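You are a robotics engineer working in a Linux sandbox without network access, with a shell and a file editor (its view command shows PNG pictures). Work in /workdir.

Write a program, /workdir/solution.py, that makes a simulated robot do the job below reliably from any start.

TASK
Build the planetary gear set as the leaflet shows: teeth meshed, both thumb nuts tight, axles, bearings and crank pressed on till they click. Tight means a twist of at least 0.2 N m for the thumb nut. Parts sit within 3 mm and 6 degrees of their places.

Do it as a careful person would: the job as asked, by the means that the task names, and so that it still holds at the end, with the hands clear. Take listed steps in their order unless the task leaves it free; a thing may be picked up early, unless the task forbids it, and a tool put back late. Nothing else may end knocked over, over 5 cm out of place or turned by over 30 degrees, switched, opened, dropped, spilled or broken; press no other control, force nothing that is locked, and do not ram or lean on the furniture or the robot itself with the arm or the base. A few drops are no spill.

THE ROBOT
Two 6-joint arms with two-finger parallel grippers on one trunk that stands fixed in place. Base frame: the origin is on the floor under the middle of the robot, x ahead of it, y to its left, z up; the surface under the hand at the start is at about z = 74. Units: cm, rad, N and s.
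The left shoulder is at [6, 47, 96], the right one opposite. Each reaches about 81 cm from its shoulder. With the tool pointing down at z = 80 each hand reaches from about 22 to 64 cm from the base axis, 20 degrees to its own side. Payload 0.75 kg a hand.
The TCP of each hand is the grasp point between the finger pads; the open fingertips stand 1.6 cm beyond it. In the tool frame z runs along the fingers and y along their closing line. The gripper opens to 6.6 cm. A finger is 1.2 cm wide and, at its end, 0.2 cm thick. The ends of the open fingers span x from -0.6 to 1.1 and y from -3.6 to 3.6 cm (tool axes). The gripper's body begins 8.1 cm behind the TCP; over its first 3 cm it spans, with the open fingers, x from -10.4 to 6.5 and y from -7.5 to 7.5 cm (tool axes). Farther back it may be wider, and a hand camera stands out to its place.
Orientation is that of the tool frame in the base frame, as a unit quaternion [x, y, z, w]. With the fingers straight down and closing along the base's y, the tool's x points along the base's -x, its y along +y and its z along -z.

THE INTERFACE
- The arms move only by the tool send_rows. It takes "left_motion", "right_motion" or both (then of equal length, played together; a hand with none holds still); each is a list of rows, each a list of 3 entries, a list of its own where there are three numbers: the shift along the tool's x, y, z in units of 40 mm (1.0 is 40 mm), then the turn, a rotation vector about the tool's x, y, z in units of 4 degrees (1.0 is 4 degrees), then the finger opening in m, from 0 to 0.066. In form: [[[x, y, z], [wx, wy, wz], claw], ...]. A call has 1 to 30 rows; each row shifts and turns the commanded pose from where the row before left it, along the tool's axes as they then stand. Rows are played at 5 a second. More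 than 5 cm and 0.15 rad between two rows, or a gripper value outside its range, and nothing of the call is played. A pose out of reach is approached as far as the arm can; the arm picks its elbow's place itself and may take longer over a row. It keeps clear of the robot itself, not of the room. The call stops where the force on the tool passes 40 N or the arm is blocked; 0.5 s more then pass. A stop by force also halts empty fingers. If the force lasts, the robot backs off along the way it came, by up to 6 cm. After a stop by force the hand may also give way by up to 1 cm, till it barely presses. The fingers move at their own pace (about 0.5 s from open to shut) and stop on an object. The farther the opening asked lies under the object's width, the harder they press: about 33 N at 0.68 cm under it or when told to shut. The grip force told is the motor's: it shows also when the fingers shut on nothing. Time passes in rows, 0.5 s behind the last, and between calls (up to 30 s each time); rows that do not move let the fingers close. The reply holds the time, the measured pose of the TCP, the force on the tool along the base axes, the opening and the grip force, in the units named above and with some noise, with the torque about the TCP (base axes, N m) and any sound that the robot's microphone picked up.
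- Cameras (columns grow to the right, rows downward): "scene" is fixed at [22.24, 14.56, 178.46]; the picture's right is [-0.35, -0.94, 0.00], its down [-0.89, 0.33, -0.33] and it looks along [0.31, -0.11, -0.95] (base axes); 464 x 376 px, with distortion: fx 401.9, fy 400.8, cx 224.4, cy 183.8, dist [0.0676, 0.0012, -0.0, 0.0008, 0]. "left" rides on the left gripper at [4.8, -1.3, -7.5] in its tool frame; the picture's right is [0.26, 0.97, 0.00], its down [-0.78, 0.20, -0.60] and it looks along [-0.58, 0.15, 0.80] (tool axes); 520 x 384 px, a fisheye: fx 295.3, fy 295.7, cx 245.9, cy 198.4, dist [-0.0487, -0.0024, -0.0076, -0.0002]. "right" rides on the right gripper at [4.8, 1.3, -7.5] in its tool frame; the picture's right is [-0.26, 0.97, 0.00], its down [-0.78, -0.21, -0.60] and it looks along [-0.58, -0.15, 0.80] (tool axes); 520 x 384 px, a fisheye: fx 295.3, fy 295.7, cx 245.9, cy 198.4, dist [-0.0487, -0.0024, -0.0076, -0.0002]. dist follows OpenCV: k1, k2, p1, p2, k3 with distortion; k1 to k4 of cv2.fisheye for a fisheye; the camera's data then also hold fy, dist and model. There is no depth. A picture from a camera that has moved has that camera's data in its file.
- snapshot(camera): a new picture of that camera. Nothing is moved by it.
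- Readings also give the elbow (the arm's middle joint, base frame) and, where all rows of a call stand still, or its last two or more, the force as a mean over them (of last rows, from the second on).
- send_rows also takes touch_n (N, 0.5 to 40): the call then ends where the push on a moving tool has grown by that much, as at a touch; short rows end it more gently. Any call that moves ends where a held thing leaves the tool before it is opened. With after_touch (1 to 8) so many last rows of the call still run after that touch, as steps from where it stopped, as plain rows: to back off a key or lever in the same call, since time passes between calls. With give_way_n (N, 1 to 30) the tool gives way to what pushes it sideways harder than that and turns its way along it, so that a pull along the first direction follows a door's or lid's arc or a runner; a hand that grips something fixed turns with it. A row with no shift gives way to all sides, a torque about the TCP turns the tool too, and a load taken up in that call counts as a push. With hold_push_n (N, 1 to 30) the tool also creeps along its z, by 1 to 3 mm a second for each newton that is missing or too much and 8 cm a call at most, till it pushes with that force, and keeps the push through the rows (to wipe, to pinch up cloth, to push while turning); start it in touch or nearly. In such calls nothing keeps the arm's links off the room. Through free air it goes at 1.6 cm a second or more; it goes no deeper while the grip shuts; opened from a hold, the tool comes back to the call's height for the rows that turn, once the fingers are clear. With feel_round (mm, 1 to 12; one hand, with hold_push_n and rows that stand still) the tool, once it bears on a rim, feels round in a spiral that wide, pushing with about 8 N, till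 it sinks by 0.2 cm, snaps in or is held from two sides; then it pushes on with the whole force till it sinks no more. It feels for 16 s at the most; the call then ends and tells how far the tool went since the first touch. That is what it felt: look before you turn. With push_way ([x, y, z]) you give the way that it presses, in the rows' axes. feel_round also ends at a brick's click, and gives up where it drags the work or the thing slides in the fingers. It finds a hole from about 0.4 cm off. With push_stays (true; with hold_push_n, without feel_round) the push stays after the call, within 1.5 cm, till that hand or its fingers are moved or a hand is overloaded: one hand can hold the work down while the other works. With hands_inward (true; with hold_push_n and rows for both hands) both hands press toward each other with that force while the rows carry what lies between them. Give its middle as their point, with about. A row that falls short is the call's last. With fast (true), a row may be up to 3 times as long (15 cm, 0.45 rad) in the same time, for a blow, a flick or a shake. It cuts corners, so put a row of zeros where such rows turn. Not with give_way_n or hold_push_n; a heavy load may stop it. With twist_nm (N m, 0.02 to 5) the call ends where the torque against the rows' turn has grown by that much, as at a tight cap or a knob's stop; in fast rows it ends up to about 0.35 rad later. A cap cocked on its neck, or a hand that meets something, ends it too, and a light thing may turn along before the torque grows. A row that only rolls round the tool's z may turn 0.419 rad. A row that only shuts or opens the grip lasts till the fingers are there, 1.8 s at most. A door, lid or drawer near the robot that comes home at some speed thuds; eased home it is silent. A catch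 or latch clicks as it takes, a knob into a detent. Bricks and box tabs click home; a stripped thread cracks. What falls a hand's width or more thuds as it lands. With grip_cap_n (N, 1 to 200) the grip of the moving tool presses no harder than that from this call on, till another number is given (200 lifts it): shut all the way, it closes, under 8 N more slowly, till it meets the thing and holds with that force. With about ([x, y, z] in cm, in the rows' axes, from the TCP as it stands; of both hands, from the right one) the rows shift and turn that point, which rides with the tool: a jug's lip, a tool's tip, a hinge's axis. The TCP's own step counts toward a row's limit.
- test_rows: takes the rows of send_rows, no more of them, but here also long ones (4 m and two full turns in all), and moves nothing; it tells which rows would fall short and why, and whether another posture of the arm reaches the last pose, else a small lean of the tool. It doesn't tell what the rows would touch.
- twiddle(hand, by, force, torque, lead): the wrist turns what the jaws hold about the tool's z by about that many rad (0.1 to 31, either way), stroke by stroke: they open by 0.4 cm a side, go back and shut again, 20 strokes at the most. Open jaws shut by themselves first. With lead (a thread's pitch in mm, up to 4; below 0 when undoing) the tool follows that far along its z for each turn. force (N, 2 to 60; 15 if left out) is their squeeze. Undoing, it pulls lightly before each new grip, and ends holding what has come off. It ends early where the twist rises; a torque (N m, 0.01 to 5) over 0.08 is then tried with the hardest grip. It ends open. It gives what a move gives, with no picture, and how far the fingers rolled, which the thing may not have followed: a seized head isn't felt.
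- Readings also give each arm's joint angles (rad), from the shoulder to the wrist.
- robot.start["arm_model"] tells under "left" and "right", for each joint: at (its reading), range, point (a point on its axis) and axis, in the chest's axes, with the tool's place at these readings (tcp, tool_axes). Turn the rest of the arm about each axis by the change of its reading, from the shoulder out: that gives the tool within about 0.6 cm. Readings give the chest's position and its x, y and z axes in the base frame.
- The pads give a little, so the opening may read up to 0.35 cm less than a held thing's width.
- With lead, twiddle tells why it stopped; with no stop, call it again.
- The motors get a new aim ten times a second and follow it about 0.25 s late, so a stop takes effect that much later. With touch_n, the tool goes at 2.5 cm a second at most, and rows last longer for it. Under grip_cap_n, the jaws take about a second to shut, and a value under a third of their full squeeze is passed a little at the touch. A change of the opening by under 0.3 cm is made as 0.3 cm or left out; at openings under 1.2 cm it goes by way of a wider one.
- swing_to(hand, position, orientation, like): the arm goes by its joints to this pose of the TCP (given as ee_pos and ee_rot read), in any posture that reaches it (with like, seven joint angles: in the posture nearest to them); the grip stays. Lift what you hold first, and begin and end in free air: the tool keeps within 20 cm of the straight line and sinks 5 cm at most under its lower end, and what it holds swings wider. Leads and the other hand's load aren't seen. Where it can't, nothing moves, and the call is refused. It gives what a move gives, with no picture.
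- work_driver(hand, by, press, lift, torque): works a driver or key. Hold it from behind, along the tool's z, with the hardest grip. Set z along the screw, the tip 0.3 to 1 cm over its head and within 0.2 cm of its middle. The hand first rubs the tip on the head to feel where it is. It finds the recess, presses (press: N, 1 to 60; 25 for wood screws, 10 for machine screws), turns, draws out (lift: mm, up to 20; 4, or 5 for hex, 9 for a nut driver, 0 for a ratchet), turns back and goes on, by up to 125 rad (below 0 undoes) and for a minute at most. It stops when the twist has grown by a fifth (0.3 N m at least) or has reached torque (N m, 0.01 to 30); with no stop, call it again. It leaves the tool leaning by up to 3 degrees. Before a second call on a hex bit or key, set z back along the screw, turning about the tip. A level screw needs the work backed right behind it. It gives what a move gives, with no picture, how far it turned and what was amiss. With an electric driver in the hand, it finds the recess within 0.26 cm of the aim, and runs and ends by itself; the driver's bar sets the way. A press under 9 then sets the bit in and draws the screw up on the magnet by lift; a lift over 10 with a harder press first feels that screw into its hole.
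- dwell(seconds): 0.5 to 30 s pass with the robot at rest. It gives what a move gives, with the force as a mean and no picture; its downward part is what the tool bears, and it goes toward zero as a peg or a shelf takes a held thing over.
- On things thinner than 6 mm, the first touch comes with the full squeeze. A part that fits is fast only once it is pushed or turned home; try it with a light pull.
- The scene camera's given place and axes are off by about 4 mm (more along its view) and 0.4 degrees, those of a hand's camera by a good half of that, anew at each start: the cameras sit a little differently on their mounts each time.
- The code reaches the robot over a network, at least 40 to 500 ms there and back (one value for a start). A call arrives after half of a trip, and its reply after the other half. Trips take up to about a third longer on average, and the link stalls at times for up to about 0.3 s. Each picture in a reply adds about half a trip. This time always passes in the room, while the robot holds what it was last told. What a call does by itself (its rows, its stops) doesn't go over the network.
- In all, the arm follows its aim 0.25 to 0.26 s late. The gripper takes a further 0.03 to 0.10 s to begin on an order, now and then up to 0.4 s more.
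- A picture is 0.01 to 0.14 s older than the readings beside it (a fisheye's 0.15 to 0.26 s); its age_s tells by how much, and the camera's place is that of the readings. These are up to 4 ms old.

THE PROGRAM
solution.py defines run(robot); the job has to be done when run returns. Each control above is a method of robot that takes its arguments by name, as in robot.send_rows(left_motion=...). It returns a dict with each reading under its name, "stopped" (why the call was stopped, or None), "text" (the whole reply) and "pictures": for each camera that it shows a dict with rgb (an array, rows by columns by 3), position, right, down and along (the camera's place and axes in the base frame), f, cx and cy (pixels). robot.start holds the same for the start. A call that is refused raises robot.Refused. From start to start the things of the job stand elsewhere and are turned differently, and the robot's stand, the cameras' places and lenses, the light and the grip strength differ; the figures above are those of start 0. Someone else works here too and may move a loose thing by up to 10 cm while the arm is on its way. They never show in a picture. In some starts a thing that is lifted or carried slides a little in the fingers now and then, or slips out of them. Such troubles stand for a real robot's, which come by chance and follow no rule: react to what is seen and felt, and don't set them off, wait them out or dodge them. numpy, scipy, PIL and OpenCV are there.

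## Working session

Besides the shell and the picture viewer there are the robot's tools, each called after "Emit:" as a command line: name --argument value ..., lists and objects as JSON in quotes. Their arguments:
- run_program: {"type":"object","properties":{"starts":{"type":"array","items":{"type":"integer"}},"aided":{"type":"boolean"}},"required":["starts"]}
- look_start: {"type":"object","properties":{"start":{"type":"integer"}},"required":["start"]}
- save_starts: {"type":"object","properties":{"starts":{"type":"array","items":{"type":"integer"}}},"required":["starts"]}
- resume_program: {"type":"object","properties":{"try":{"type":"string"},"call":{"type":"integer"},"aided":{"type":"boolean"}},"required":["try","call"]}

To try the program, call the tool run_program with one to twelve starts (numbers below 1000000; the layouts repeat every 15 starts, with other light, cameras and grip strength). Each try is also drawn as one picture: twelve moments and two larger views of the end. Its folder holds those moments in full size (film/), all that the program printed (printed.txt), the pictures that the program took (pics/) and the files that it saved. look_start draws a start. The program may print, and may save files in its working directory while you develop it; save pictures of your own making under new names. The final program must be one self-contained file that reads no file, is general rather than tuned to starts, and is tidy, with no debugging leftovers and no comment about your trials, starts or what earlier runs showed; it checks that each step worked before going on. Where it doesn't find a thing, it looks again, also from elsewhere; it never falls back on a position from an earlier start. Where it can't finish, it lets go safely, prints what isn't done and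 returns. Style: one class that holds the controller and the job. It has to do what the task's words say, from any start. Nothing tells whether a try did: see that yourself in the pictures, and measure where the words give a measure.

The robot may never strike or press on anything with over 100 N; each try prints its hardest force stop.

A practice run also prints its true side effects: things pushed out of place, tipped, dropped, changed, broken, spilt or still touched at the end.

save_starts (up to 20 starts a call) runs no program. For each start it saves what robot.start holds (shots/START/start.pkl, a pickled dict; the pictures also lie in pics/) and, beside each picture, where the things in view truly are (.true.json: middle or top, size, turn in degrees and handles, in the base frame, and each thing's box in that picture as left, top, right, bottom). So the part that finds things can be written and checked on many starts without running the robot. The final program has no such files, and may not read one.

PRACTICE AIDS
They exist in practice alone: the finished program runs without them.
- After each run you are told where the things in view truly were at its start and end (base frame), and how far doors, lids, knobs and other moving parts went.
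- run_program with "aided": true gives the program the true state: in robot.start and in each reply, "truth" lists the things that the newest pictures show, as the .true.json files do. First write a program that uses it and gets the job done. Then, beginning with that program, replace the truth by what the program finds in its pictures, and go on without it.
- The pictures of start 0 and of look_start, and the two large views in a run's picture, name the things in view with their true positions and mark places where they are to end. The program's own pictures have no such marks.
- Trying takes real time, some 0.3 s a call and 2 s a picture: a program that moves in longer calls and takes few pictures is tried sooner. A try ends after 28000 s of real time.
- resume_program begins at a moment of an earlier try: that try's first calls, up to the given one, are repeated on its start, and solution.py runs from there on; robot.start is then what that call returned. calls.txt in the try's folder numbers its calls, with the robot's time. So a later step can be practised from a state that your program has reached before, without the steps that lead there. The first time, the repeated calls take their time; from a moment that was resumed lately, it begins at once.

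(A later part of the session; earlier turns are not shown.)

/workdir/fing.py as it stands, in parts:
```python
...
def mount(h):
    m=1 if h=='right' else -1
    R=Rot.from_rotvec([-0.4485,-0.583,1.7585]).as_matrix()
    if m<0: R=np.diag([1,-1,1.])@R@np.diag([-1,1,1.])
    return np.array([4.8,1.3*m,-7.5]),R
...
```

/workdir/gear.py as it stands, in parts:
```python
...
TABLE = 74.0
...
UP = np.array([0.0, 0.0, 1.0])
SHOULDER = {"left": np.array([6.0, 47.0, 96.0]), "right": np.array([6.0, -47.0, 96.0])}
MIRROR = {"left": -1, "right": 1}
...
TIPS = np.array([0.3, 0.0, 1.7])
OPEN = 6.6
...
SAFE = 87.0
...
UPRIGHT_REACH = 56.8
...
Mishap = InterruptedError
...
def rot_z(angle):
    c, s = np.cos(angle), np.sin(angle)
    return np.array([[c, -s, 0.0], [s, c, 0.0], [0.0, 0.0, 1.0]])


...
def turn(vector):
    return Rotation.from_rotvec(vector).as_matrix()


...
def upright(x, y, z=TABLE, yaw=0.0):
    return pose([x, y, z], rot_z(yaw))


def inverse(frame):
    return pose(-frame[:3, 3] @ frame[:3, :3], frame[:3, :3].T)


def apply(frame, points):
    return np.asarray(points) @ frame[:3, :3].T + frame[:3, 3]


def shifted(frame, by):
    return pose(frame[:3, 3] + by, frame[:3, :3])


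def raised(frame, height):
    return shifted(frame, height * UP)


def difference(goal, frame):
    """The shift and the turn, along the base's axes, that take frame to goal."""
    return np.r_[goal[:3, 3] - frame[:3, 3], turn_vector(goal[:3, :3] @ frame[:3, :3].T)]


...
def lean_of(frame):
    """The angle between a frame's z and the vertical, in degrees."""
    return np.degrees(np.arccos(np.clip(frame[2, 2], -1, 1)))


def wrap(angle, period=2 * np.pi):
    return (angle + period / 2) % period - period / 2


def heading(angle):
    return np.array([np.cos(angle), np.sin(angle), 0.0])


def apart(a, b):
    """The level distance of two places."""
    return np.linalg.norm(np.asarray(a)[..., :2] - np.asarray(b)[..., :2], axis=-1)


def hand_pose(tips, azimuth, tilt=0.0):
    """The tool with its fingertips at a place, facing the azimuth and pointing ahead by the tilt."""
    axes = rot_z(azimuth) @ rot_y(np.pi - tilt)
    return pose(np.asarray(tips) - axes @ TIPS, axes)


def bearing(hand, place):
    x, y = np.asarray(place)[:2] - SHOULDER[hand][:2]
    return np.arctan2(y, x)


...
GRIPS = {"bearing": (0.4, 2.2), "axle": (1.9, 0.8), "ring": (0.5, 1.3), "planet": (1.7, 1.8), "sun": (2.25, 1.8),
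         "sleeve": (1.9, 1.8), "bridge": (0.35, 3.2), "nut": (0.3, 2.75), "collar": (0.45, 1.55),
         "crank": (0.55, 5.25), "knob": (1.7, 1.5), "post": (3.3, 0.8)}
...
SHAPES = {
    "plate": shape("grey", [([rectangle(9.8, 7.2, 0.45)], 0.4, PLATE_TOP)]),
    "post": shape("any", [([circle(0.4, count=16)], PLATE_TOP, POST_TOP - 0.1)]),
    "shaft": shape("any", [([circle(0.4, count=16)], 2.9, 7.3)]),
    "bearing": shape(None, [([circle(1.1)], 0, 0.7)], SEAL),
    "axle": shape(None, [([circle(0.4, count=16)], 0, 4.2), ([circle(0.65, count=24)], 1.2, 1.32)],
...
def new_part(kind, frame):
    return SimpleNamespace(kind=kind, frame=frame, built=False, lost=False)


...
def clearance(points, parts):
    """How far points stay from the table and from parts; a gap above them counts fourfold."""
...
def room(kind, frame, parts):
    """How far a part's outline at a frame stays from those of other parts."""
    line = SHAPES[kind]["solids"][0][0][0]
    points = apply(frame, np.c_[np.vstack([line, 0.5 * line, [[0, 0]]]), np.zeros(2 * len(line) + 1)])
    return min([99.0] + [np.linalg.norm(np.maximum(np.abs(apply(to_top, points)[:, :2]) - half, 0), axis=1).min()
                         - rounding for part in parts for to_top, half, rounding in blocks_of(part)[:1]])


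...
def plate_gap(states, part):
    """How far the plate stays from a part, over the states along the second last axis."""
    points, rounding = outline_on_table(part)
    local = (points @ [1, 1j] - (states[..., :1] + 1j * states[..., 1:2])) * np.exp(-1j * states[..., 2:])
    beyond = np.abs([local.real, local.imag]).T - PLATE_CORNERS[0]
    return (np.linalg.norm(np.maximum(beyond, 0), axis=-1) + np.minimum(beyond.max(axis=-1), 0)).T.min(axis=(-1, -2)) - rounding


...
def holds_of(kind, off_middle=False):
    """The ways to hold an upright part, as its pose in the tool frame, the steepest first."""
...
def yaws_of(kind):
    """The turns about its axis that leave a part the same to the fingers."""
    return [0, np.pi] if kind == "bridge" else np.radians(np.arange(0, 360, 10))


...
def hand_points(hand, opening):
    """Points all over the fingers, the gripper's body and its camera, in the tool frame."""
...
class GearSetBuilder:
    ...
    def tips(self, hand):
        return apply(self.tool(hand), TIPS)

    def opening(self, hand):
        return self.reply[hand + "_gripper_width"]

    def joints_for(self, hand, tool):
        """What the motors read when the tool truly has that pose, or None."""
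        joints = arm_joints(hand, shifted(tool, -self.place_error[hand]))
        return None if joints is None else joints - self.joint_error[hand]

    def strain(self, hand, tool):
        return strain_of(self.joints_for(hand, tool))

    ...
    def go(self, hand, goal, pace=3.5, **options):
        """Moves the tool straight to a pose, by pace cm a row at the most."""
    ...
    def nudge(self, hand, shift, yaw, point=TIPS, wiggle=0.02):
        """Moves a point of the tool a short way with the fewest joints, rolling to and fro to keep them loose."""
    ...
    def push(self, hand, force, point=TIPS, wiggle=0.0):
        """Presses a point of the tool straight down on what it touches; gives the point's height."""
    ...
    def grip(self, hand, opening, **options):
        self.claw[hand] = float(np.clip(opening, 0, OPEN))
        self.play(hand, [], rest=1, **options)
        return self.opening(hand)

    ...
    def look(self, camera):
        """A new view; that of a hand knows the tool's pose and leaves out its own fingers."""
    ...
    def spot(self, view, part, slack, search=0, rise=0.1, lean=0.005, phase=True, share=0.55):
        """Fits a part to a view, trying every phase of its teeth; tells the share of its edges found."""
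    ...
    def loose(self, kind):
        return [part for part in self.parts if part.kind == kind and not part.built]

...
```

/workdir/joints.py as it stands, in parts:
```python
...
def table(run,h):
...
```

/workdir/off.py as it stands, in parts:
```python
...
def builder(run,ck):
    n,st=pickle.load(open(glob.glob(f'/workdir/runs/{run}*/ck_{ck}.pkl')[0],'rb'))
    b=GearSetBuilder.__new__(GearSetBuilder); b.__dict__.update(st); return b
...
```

View /workdir/v/b.png

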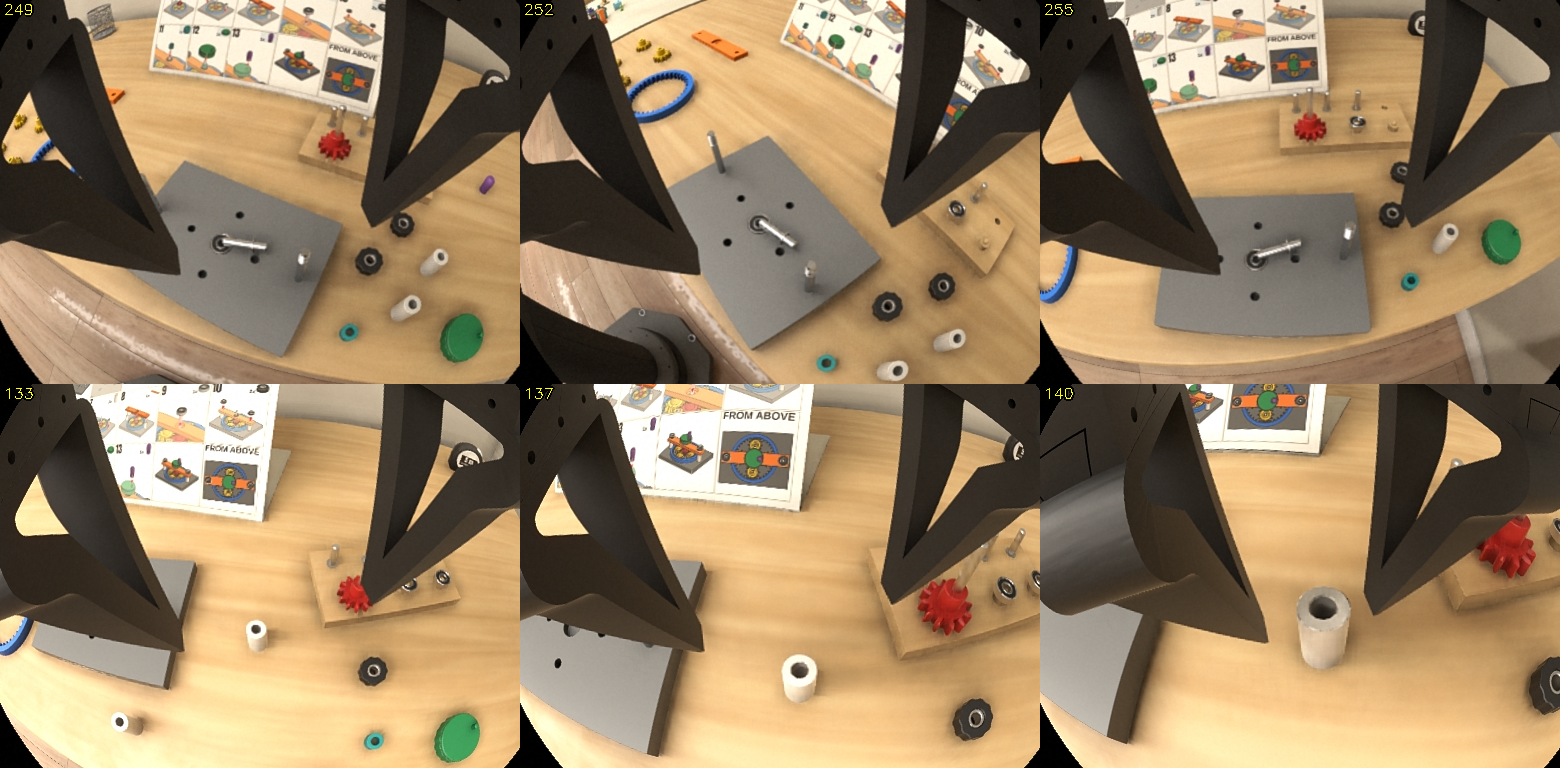

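```bash
cd /workdir && cp -r src src_038 && cat > src/e_hand.py <<'EOF'


    # ------------------------------------------------------------ planning

    def best_pose(self, hand, part, held, frame, spread, yaws=None, top=SAFE):
        """The tool's pose that has a held part at a frame, turned by the best of the yaws, and its merit.

        The fingers need room to stand open by the spread, and the hand must be able to come down from the top.
        """
        points = hand_points(hand, min(GRIPS[part.kind][1] + spread, OPEN))
        others = [other for other in self.others(part) if apart(other.frame[:3, 3], frame[:3, 3]) < 22]
        sight = np.linspace(self.mount[hand][:3, 3] - UP, TIPS - 0.5 * UP, 16)
        best = None, -np.inf
        for yaw in yaws_of(part.kind) if yaws is None else yaws:
            tool = frame @ upright(0, 0, 0, yaw) @ inverse(held)
            askew = abs(wrap(np.arctan2(-tool[0, 1], tool[1, 1]) - bearing(hand, tool[:3, 3])))
            tilt = 180 - lean_of(tool)
            cost = 0.5 * askew ** 2 + 0.06 * tilt if askew < 2.0 and tilt < 66 else np.inf
            if 8 - cost > best[1]:
                cost += max(self.strain(hand, tool), self.strain(hand, raised(tool, max(top - apply(tool, TIPS)[2], 0))))
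            if 8 - cost > best[1] and spread == TAKING:
                cost += 3 * max(0.5 - clearance(apply(tool, sight), others), 0)
            if 8 - cost > best[1]:
                merit = 10 * min(clearance(apply(tool, points), others), 0.8) - cost
                best = (tool, merit) if merit > best[1] else best
        return best

    def planned_pose(self, hand, part, *arguments):
        tool = self.best_pose(hand, part, *arguments)[0]
        if tool is None:
            raise RuntimeError(f"a place of the {part.kind} is out of reach")
        return tool

    def best_hold(self, hand, part, goal):
        """The hold that serves best both to take a part and to have it at a goal, and its merit."""
        middle = (lean_of(part.frame) + lean_of(goal)) / 2
        turning = middle > TOPPLED / 2
        best = None, -np.inf
        for tilt in np.outer(middle + np.arange(-10, 11, 5), [1, -1]).ravel() if turning else range(0, 41, 4):
            for held in holds_of(part.kind, np.radians(tilt), hand == "left"):
                if turning or 8 - 0.06 * tilt > best[1]:
                    merit = self.best_pose(hand, part, held, part.frame, TAKING)[1]
                    merit = min(merit, self.best_pose(hand, part, held, goal, LEAVING)[1]) if merit > best[1] else merit
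                    best = (held, merit) if merit > best[1] else best
        return best

    def two_holds(self, hands, part, place, goal):
        """The hold in which one hand puts a part at a place from which the other takes it to a goal, and their merit."""
        held, merit = self.best_hold(hands[0], part, place)
        origin, part.frame = part.frame, place
        merit = min(merit, self.best_hold(hands[1], part, goal)[1]) if held is not None else merit
        part.frame = origin
        return held, merit

    def passing_place(self, part, goal):
        """A free place on the table where the left hand can put a part and the right hand take it to a goal."""
        places = [upright(x, y) for x in np.arange(self.front + 3, 54, 1.5) for y in np.arange(-8, 14, 1.5)]
        places = [place for place in places if room(part.kind, place, self.others(part)) > 1.5]
        places.sort(key=lambda place: max(apart(place[:3, 3], shoulder) + 3 * MIRROR[hand]
                                          for hand, shoulder in SHOULDER.items()))
        return max([(None, None, 0.0)] + [(place, *self.two_holds(("left", "right"), part, place, goal))
                                          for place in places[:24:3]], key=lambda option: option[2])

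    def free_places(self, hand, part, ways=()):
        """Places on the table, the best first, that leave a part room beside the others and the plate's ways."""
        def worth(place):
            gaps = [plate_gap(way, new_part(part.kind, place)) - 1 for way in ways]
            return min(room(part.kind, place, self.others(part)), 4.5, *gaps) - 0.03 * apart(place[:3, 3], part.frame[:3, 3])

        span = [other.frame[1, 3] for other in self.parts]
        places = [upright(x, y) for x in np.arange(self.front + 3.5, 62) for y in np.arange(min(span) - 2, max(span) + 2)
                  if 36 < apart([x, y], SHOULDER[hand]) < UPRIGHT_REACH - 1]
        return sorted(places, key=worth, reverse=True)

    # ------------------------------------------------------------ handling

    def load(self, hand):
        return self.reply[hand + "_force"][2]

    def within_reach(self, hand, tool):
        """A pose, drawn toward the shoulder as far as the arm needs it."""
        while self.joints_for(hand, tool) is None or self.joints_for(hand, tool)[2] < 0.53:
            tool = shifted(tool, -0.3 * heading(bearing(hand, tool[:3, 3])))
        return tool

    def travel(self, hand, goal, height=SAFE):
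        """Goes to a pose by way of a safe height of the fingertips, once the other hand is out of the way."""
        if self.working != hand:
            self.park()
        self.working, tool = hand, self.tool(hand)
        far = apart(tool[:3, 3], goal[:3, 3]) > 1.5 or np.linalg.norm(difference(goal, tool)[3:]) > 0.3
        for stage in (tool, goal) if far else ():
            lack = height - apply(stage, TIPS)[2]
            if lack > 0.5:
                self.go(hand, self.within_reach(hand, raised(stage, lack)))
        self.go(hand, goal, pace=2.5)

    def park(self):
        if self.working:
            self.travel(self.working, hand_pose([32, -46 * MIRROR[self.working], 94], 0))
        self.working = None

    def come_down(self, hand, place, point=TIPS, within=0.1):
        """Brings a point of the tool down to a place, in steps that correct its way."""
        for _ in range(7):
            miss = place - apply(self.tool(hand), point)
            if miss[2] > -within and np.hypot(*miss[:2]) < 0.2:
                break
            self.nudge(hand, np.r_[miss[:2], min(miss[2] * (0.55 if miss[2] < -0.3 else 0.7), 0)], 0, point)
        return place - apply(self.tool(hand), point)

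    def rub_in(self, hand, held, mouth, depth, force, wiggle, tries=16):
        """Lowers a held part into a mouth; while it bears on the rim, it is rubbed toward and round the middle."""
        sag, free, rubs = self.sag[hand], self.load(hand), 0
        for _ in range(tries + 10):
            miss = difference(mouth, self.tool(hand) @ held)
            if miss[2] > depth or rubs > tries:
                break
            load = self.load(hand) - free
            side = miss[:2]
            if load > 1.5 and miss[2] > -0.25:
                rubs += 1
                side = side + 0.018 * max(rubs - 4, 0) * heading(1.1 * rubs)[:2]
                side *= np.clip(np.linalg.norm(side), 0.1, 0.2) / (np.linalg.norm(side) + 1e-9)
            down = np.clip((force - load) / 15, 0, 0.25) if miss[2] > -0.45 or load > force else -0.55 * miss[2]
            self.nudge(hand, np.r_[side, -down], np.clip(miss[5], -0.05, 0.05), held[:3, 3], wiggle)
            miss = -difference(mouth, self.tool(hand) @ held)
            self.trace("rub", 10 * miss[:3] @ rot_z(bearing(hand, mouth[:3, 3])), np.degrees(miss[3:]), self.reply[hand + "_force"])
        self.sag[hand] = sag
        return difference(mouth, self.tool(hand) @ held)[2] > depth

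    def slide_down(self, hand, point, height, wiggle):
        """Runs a part that is on its way in down to a height, working it loose where it sticks; gives the rest."""
        line, tries = self.tool(hand), 0
        start = apply(line, point)[2]
        while tries < 5:
            now = apply(self.tool(hand), point)[2]
            if now > height + 0.3 and self.load(hand) < 6.5:
                self.go(hand, raised(line, max(now - 1.2, height + 0.05) - start), pace=0.4, free=False)
            else:
                self.push(hand, 3 + tries, point, wiggle * (1 + 0.5 * tries))
            after = apply(self.tool(hand), point)[2]
            self.trace("slide", 10 * (apply(self.tool(hand), point) - np.r_[apply(line, point)[:2], height]), self.reply[hand + "_force"])
            tries += after > now - 0.05
            if after < height + (0.35 if tries else 0.12):
                break
        return after - height

    def press_home(self, hand, point=TIPS, most=33):
        """Presses harder and harder till there is a click."""
        for force in range(8, 60, 6):
            if self.clicked or self.reply["stopped"] or (force > 8 and self.load(hand) > most):
                break
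            self.push(hand, force, point)
            self.trace("press", force, apply(self.tool(hand), point)[2], self.reply[hand + "_force"], self.clicked)
        self.push(hand, 0, point)

    def insist(self, there, part):
        if not there:
            part.lost = True
            raise Mishap(f"the {part.kind} isn't where it was")

    def grasp(self, hand, part, held):
        """Looks at a part from above and from near, and grips it; notes how it sits in the fingers."""
        width, standing = GRIPS[part.kind][1], lean_of(part.frame) < 4
        self.claw[hand] = OPEN
        for far in (True, False):
            frame = levelled(part.frame) if standing else part.frame
            tool = self.planned_pose(hand, part, held, frame, TAKING)
            above = max(TABLE + 9 - apply(tool, TIPS)[2], 5) if far else 1.2
            self.travel(hand, self.within_reach(hand, shifted(tool, above * (UP - 0.7 * far * tool[:3, 2] * [1, 1, 0]))))
            view = self.look(hand)
            if standing:
                self.insist(self.spot(view, part, 1.0 if far else 0.4, 24 if far else 8), part)
            else:
                self.insist(self.spot(view, part, 0.3, 8, rise=0.15, lean=0.06, share=0.4), part)
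            self.claw[hand] = min(width + TAKING, OPEN)
        frame = nearest_turn(part, self.tool(hand) @ held, standing)
        miss = self.come_down(hand, apply(frame @ inverse(held), TIPS))
        self.grip(hand, 0)
        self.trace("gripped", part.kind, 10 * miss, self.opening(hand), 180 - lean_of(held))
        if abs(self.opening(hand) - width + 0.15) > 0.35:
            self.grip(hand, width + TAKING)
            self.insist(False, part)
        part.held = inverse(self.tool(hand)) @ part.frame
        part.held[1, 3] = held[1, 3]
        for axis in (2, 0) if part.kind == "bridge" else (2,):
            along = part.held[:3, axis]
            part.held[:3, :3] = turn(np.cross(along, along * [1, 0, 1])) @ part.held[:3, :3]
        self.carried = part

    def take(self, hand, part, held):
        if held is None:
            raise RuntimeError(f"the {part.kind} is out of reach")
        self.grasp(hand, part, held)
        self.go(hand, raised(self.tool(hand), 2.5), pace=0.6, free=False)

    def release(self, hand, part):
        part.frame, self.carried = self.tool(hand) @ part.held, None
        self.grip(hand, GRIPS[part.kind][1] + LEAVING)
        self.go(hand, raised(self.tool(hand), max(SHAPES[part.kind]["height"] - GRIPS[part.kind][0] + 1.2, 2.5)),
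                pace=0.8, free=False)

    def set_down(self, hand, part, frame):
        """Puts a held part on the table."""
        tool = self.planned_pose(hand, part, part.held, frame, LEAVING)
        self.travel(hand, raised(tool, 1.0))
        self.come_down(hand, apply(tool, TIPS) + 0.05 * UP)
        self.push(hand, 2.5)
        self.release(hand, part)
        part.frame = resting(part.kind, levelled(part.frame) if lean_of(frame) < 4 else part.frame)

    def draw_nearer(self, hand, part):
        """Hooks the fingertips into the bridge's pocket and draws it toward the shoulder, into the hand's reach."""
        def hook(tips):
            tools = [hand_pose(tips, azimuth, tilt) for tilt in np.radians(np.arange(10, 53, 2))]
            return min(tools, key=lambda tool: 0.05 * (180 - lean_of(tool)) + self.strain(hand, tool))

        start = part.frame[:3, 3]
        azimuth = bearing(hand, start)
        way = max(apart(start, SHOULDER[hand]) - 52, 4)
        shifts = [-way * heading(azimuth + turned) for turned in (0, -0.25, 0.25, -0.5, 0.5)]
        shift = max(shifts, key=lambda shift: min(2, *(room(part.kind, shifted(part.frame, share * shift),
                                                            self.others(part)) for share in (0.25, 0.5, 0.75, 1))))
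        self.claw[hand] = OPEN
        for above, slack, search in ((6.5, 1.0, 24), (2.0, 0.4, 8)):
            tool = shifted(hook(part.frame[:3, 3] + 0.5 * UP), above * UP - 0.5 * (above - 2) * heading(azimuth))
            if self.strain(hand, hook(part.frame[:3, 3] + 0.5 * UP)) > 2:
                raise RuntimeError(f"the {part.kind} is out of reach")
            self.travel(hand, self.within_reach(hand, tool))
            self.insist(self.spot(self.look(hand), part, slack, search), part)
        self.grip(hand, 0)
        self.come_down(hand, part.frame[:3, 3] + 0.75 * UP + 0.25 * heading(azimuth))
        self.trace("hook", self.tips(hand) - part.frame[:3, 3], self.reply[hand + "_force"])
        low = np.r_[self.tips(hand)[:2], TABLE + 0.7]
        for share in (0.1, 0.25, 0.5, 0.75, 1.0):
            self.go(hand, hook(low + share * shift), pace=0.8)
            self.trace("draw", self.tips(hand), self.reply[hand + "_force"])
        self.go(hand, raised(self.tool(hand), 3), pace=1)
        part.frame = shifted(part.frame, shift * (1 - 0.5 / way))
EOF
python3 - <<'EOF'
from off import *
b=builder('038_start12','12')
st=b.loose('bridge')[0].frame[:3,3]; az=bearing('left',st); print(st,apart(st,SHOULDER['left']),b.place_error,b.joint_error)
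for d in (0,1,2,-1,-2):
  for t in (38,42,46,50,54):
    T=hand_pose(st+0.5*UP-d*heading(az),az,np.radians(t)); print(d,t,round(b.strain('left',T),2),b.joints_for('left',T))
import json,glob
for f in sorted(glob.glob('shots/*/pics/*scene*.true.json'))[:40]:
    T=json.load(open(f)); T=T if isinstance(T,list) else T.get('things',T)
    for t in T:
        if t['name']=='bridge bar': print(f.split('/')[1],round(float(apart(t.get('middle'),SHOULDER['left'])),1),end='; ')
EOF
```

```text
[71.46 15.67 74.  ] 72.57219734489755 {'left': array([-0.06,  0.15,  0.02]), 'right': array([ 0.06, -0.15, -0.1 ])} {'left': array([ 0.02,  0.  , -0.01, -0.05, -0.05, -0.01]), 'right': array([-0.01,  0.  , -0.01,  0.03, -0.03, -0.  ])}
0 38 inf [0.43 1.28 0.54 0.04 0.72 0.01]
0 42 inf [0.43 1.21 0.71 0.04 0.55 0.02]
0 46 inf [0.43 1.17 0.83 0.04 0.4  0.02]
0 50 1.54 [0.43 1.15 0.92 0.04 0.26 0.02]
0 54 inf [0.43 1.14 0.99 0.03 0.13 0.03]
1 38 inf [0.43 1.2  0.7  0.04 0.64 0.02]
1 42 1.57 [0.43 1.15 0.83 0.04 0.49 0.02]
1 46 1.4 [0.43 1.12 0.93 0.04 0.35 0.02]
1 50 1.6 [0.43 1.11 1.01 0.04 0.21 0.02]
1 54 inf [0.43 1.1  1.07 0.   0.09 0.06]
2 38 1.5 [0.43 1.14 0.82 0.04 0.58 0.02]
2 42 1.28 [0.43 1.1  0.93 0.04 0.43 0.02]
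2 46 1.15 [0.43 1.08 1.02 0.04 0.3  0.02]
2 50 inf [0.43 1.07 1.09 0.03 0.17 0.03]
2 54 inf [ 0.43  1.06  1.14 -2.8   0.06  2.86]
-1 38 inf None
-1 42 inf [0.43 1.28 0.56 0.04 0.63 0.02]
-1 46 inf [0.43 1.23 0.71 0.04 0.46 0.02]
-1 50 inf [0.43 1.19 0.82 0.04 0.31 0.02]
-1 54 inf [0.43 1.18 0.9  0.03 0.18 0.03]
-2 38 inf None
-2 42 inf None
-2 46 inf [0.43 1.3  0.56 0.04 0.54 0.02]
-2 50 inf [0.43 1.25 0.7  0.04 0.38 0.02]
-2 54 inf [0.43 1.23 0.79 0.04 0.24 0.02]Traceback (most recent call last):
  File "<stdin>", line 11, in <module>
  File "/workdir/gear.py", line 122, in apart
    return np.linalg.norm(np.asarray(a)[..., :2] - np.asarray(b)[..., :2], axis=-1)
                          ~~~~~~~~~~~~~^^^^^^^^^
IndexError: too many indices for array: array is 0-dimensional, but 1 were indexed
```

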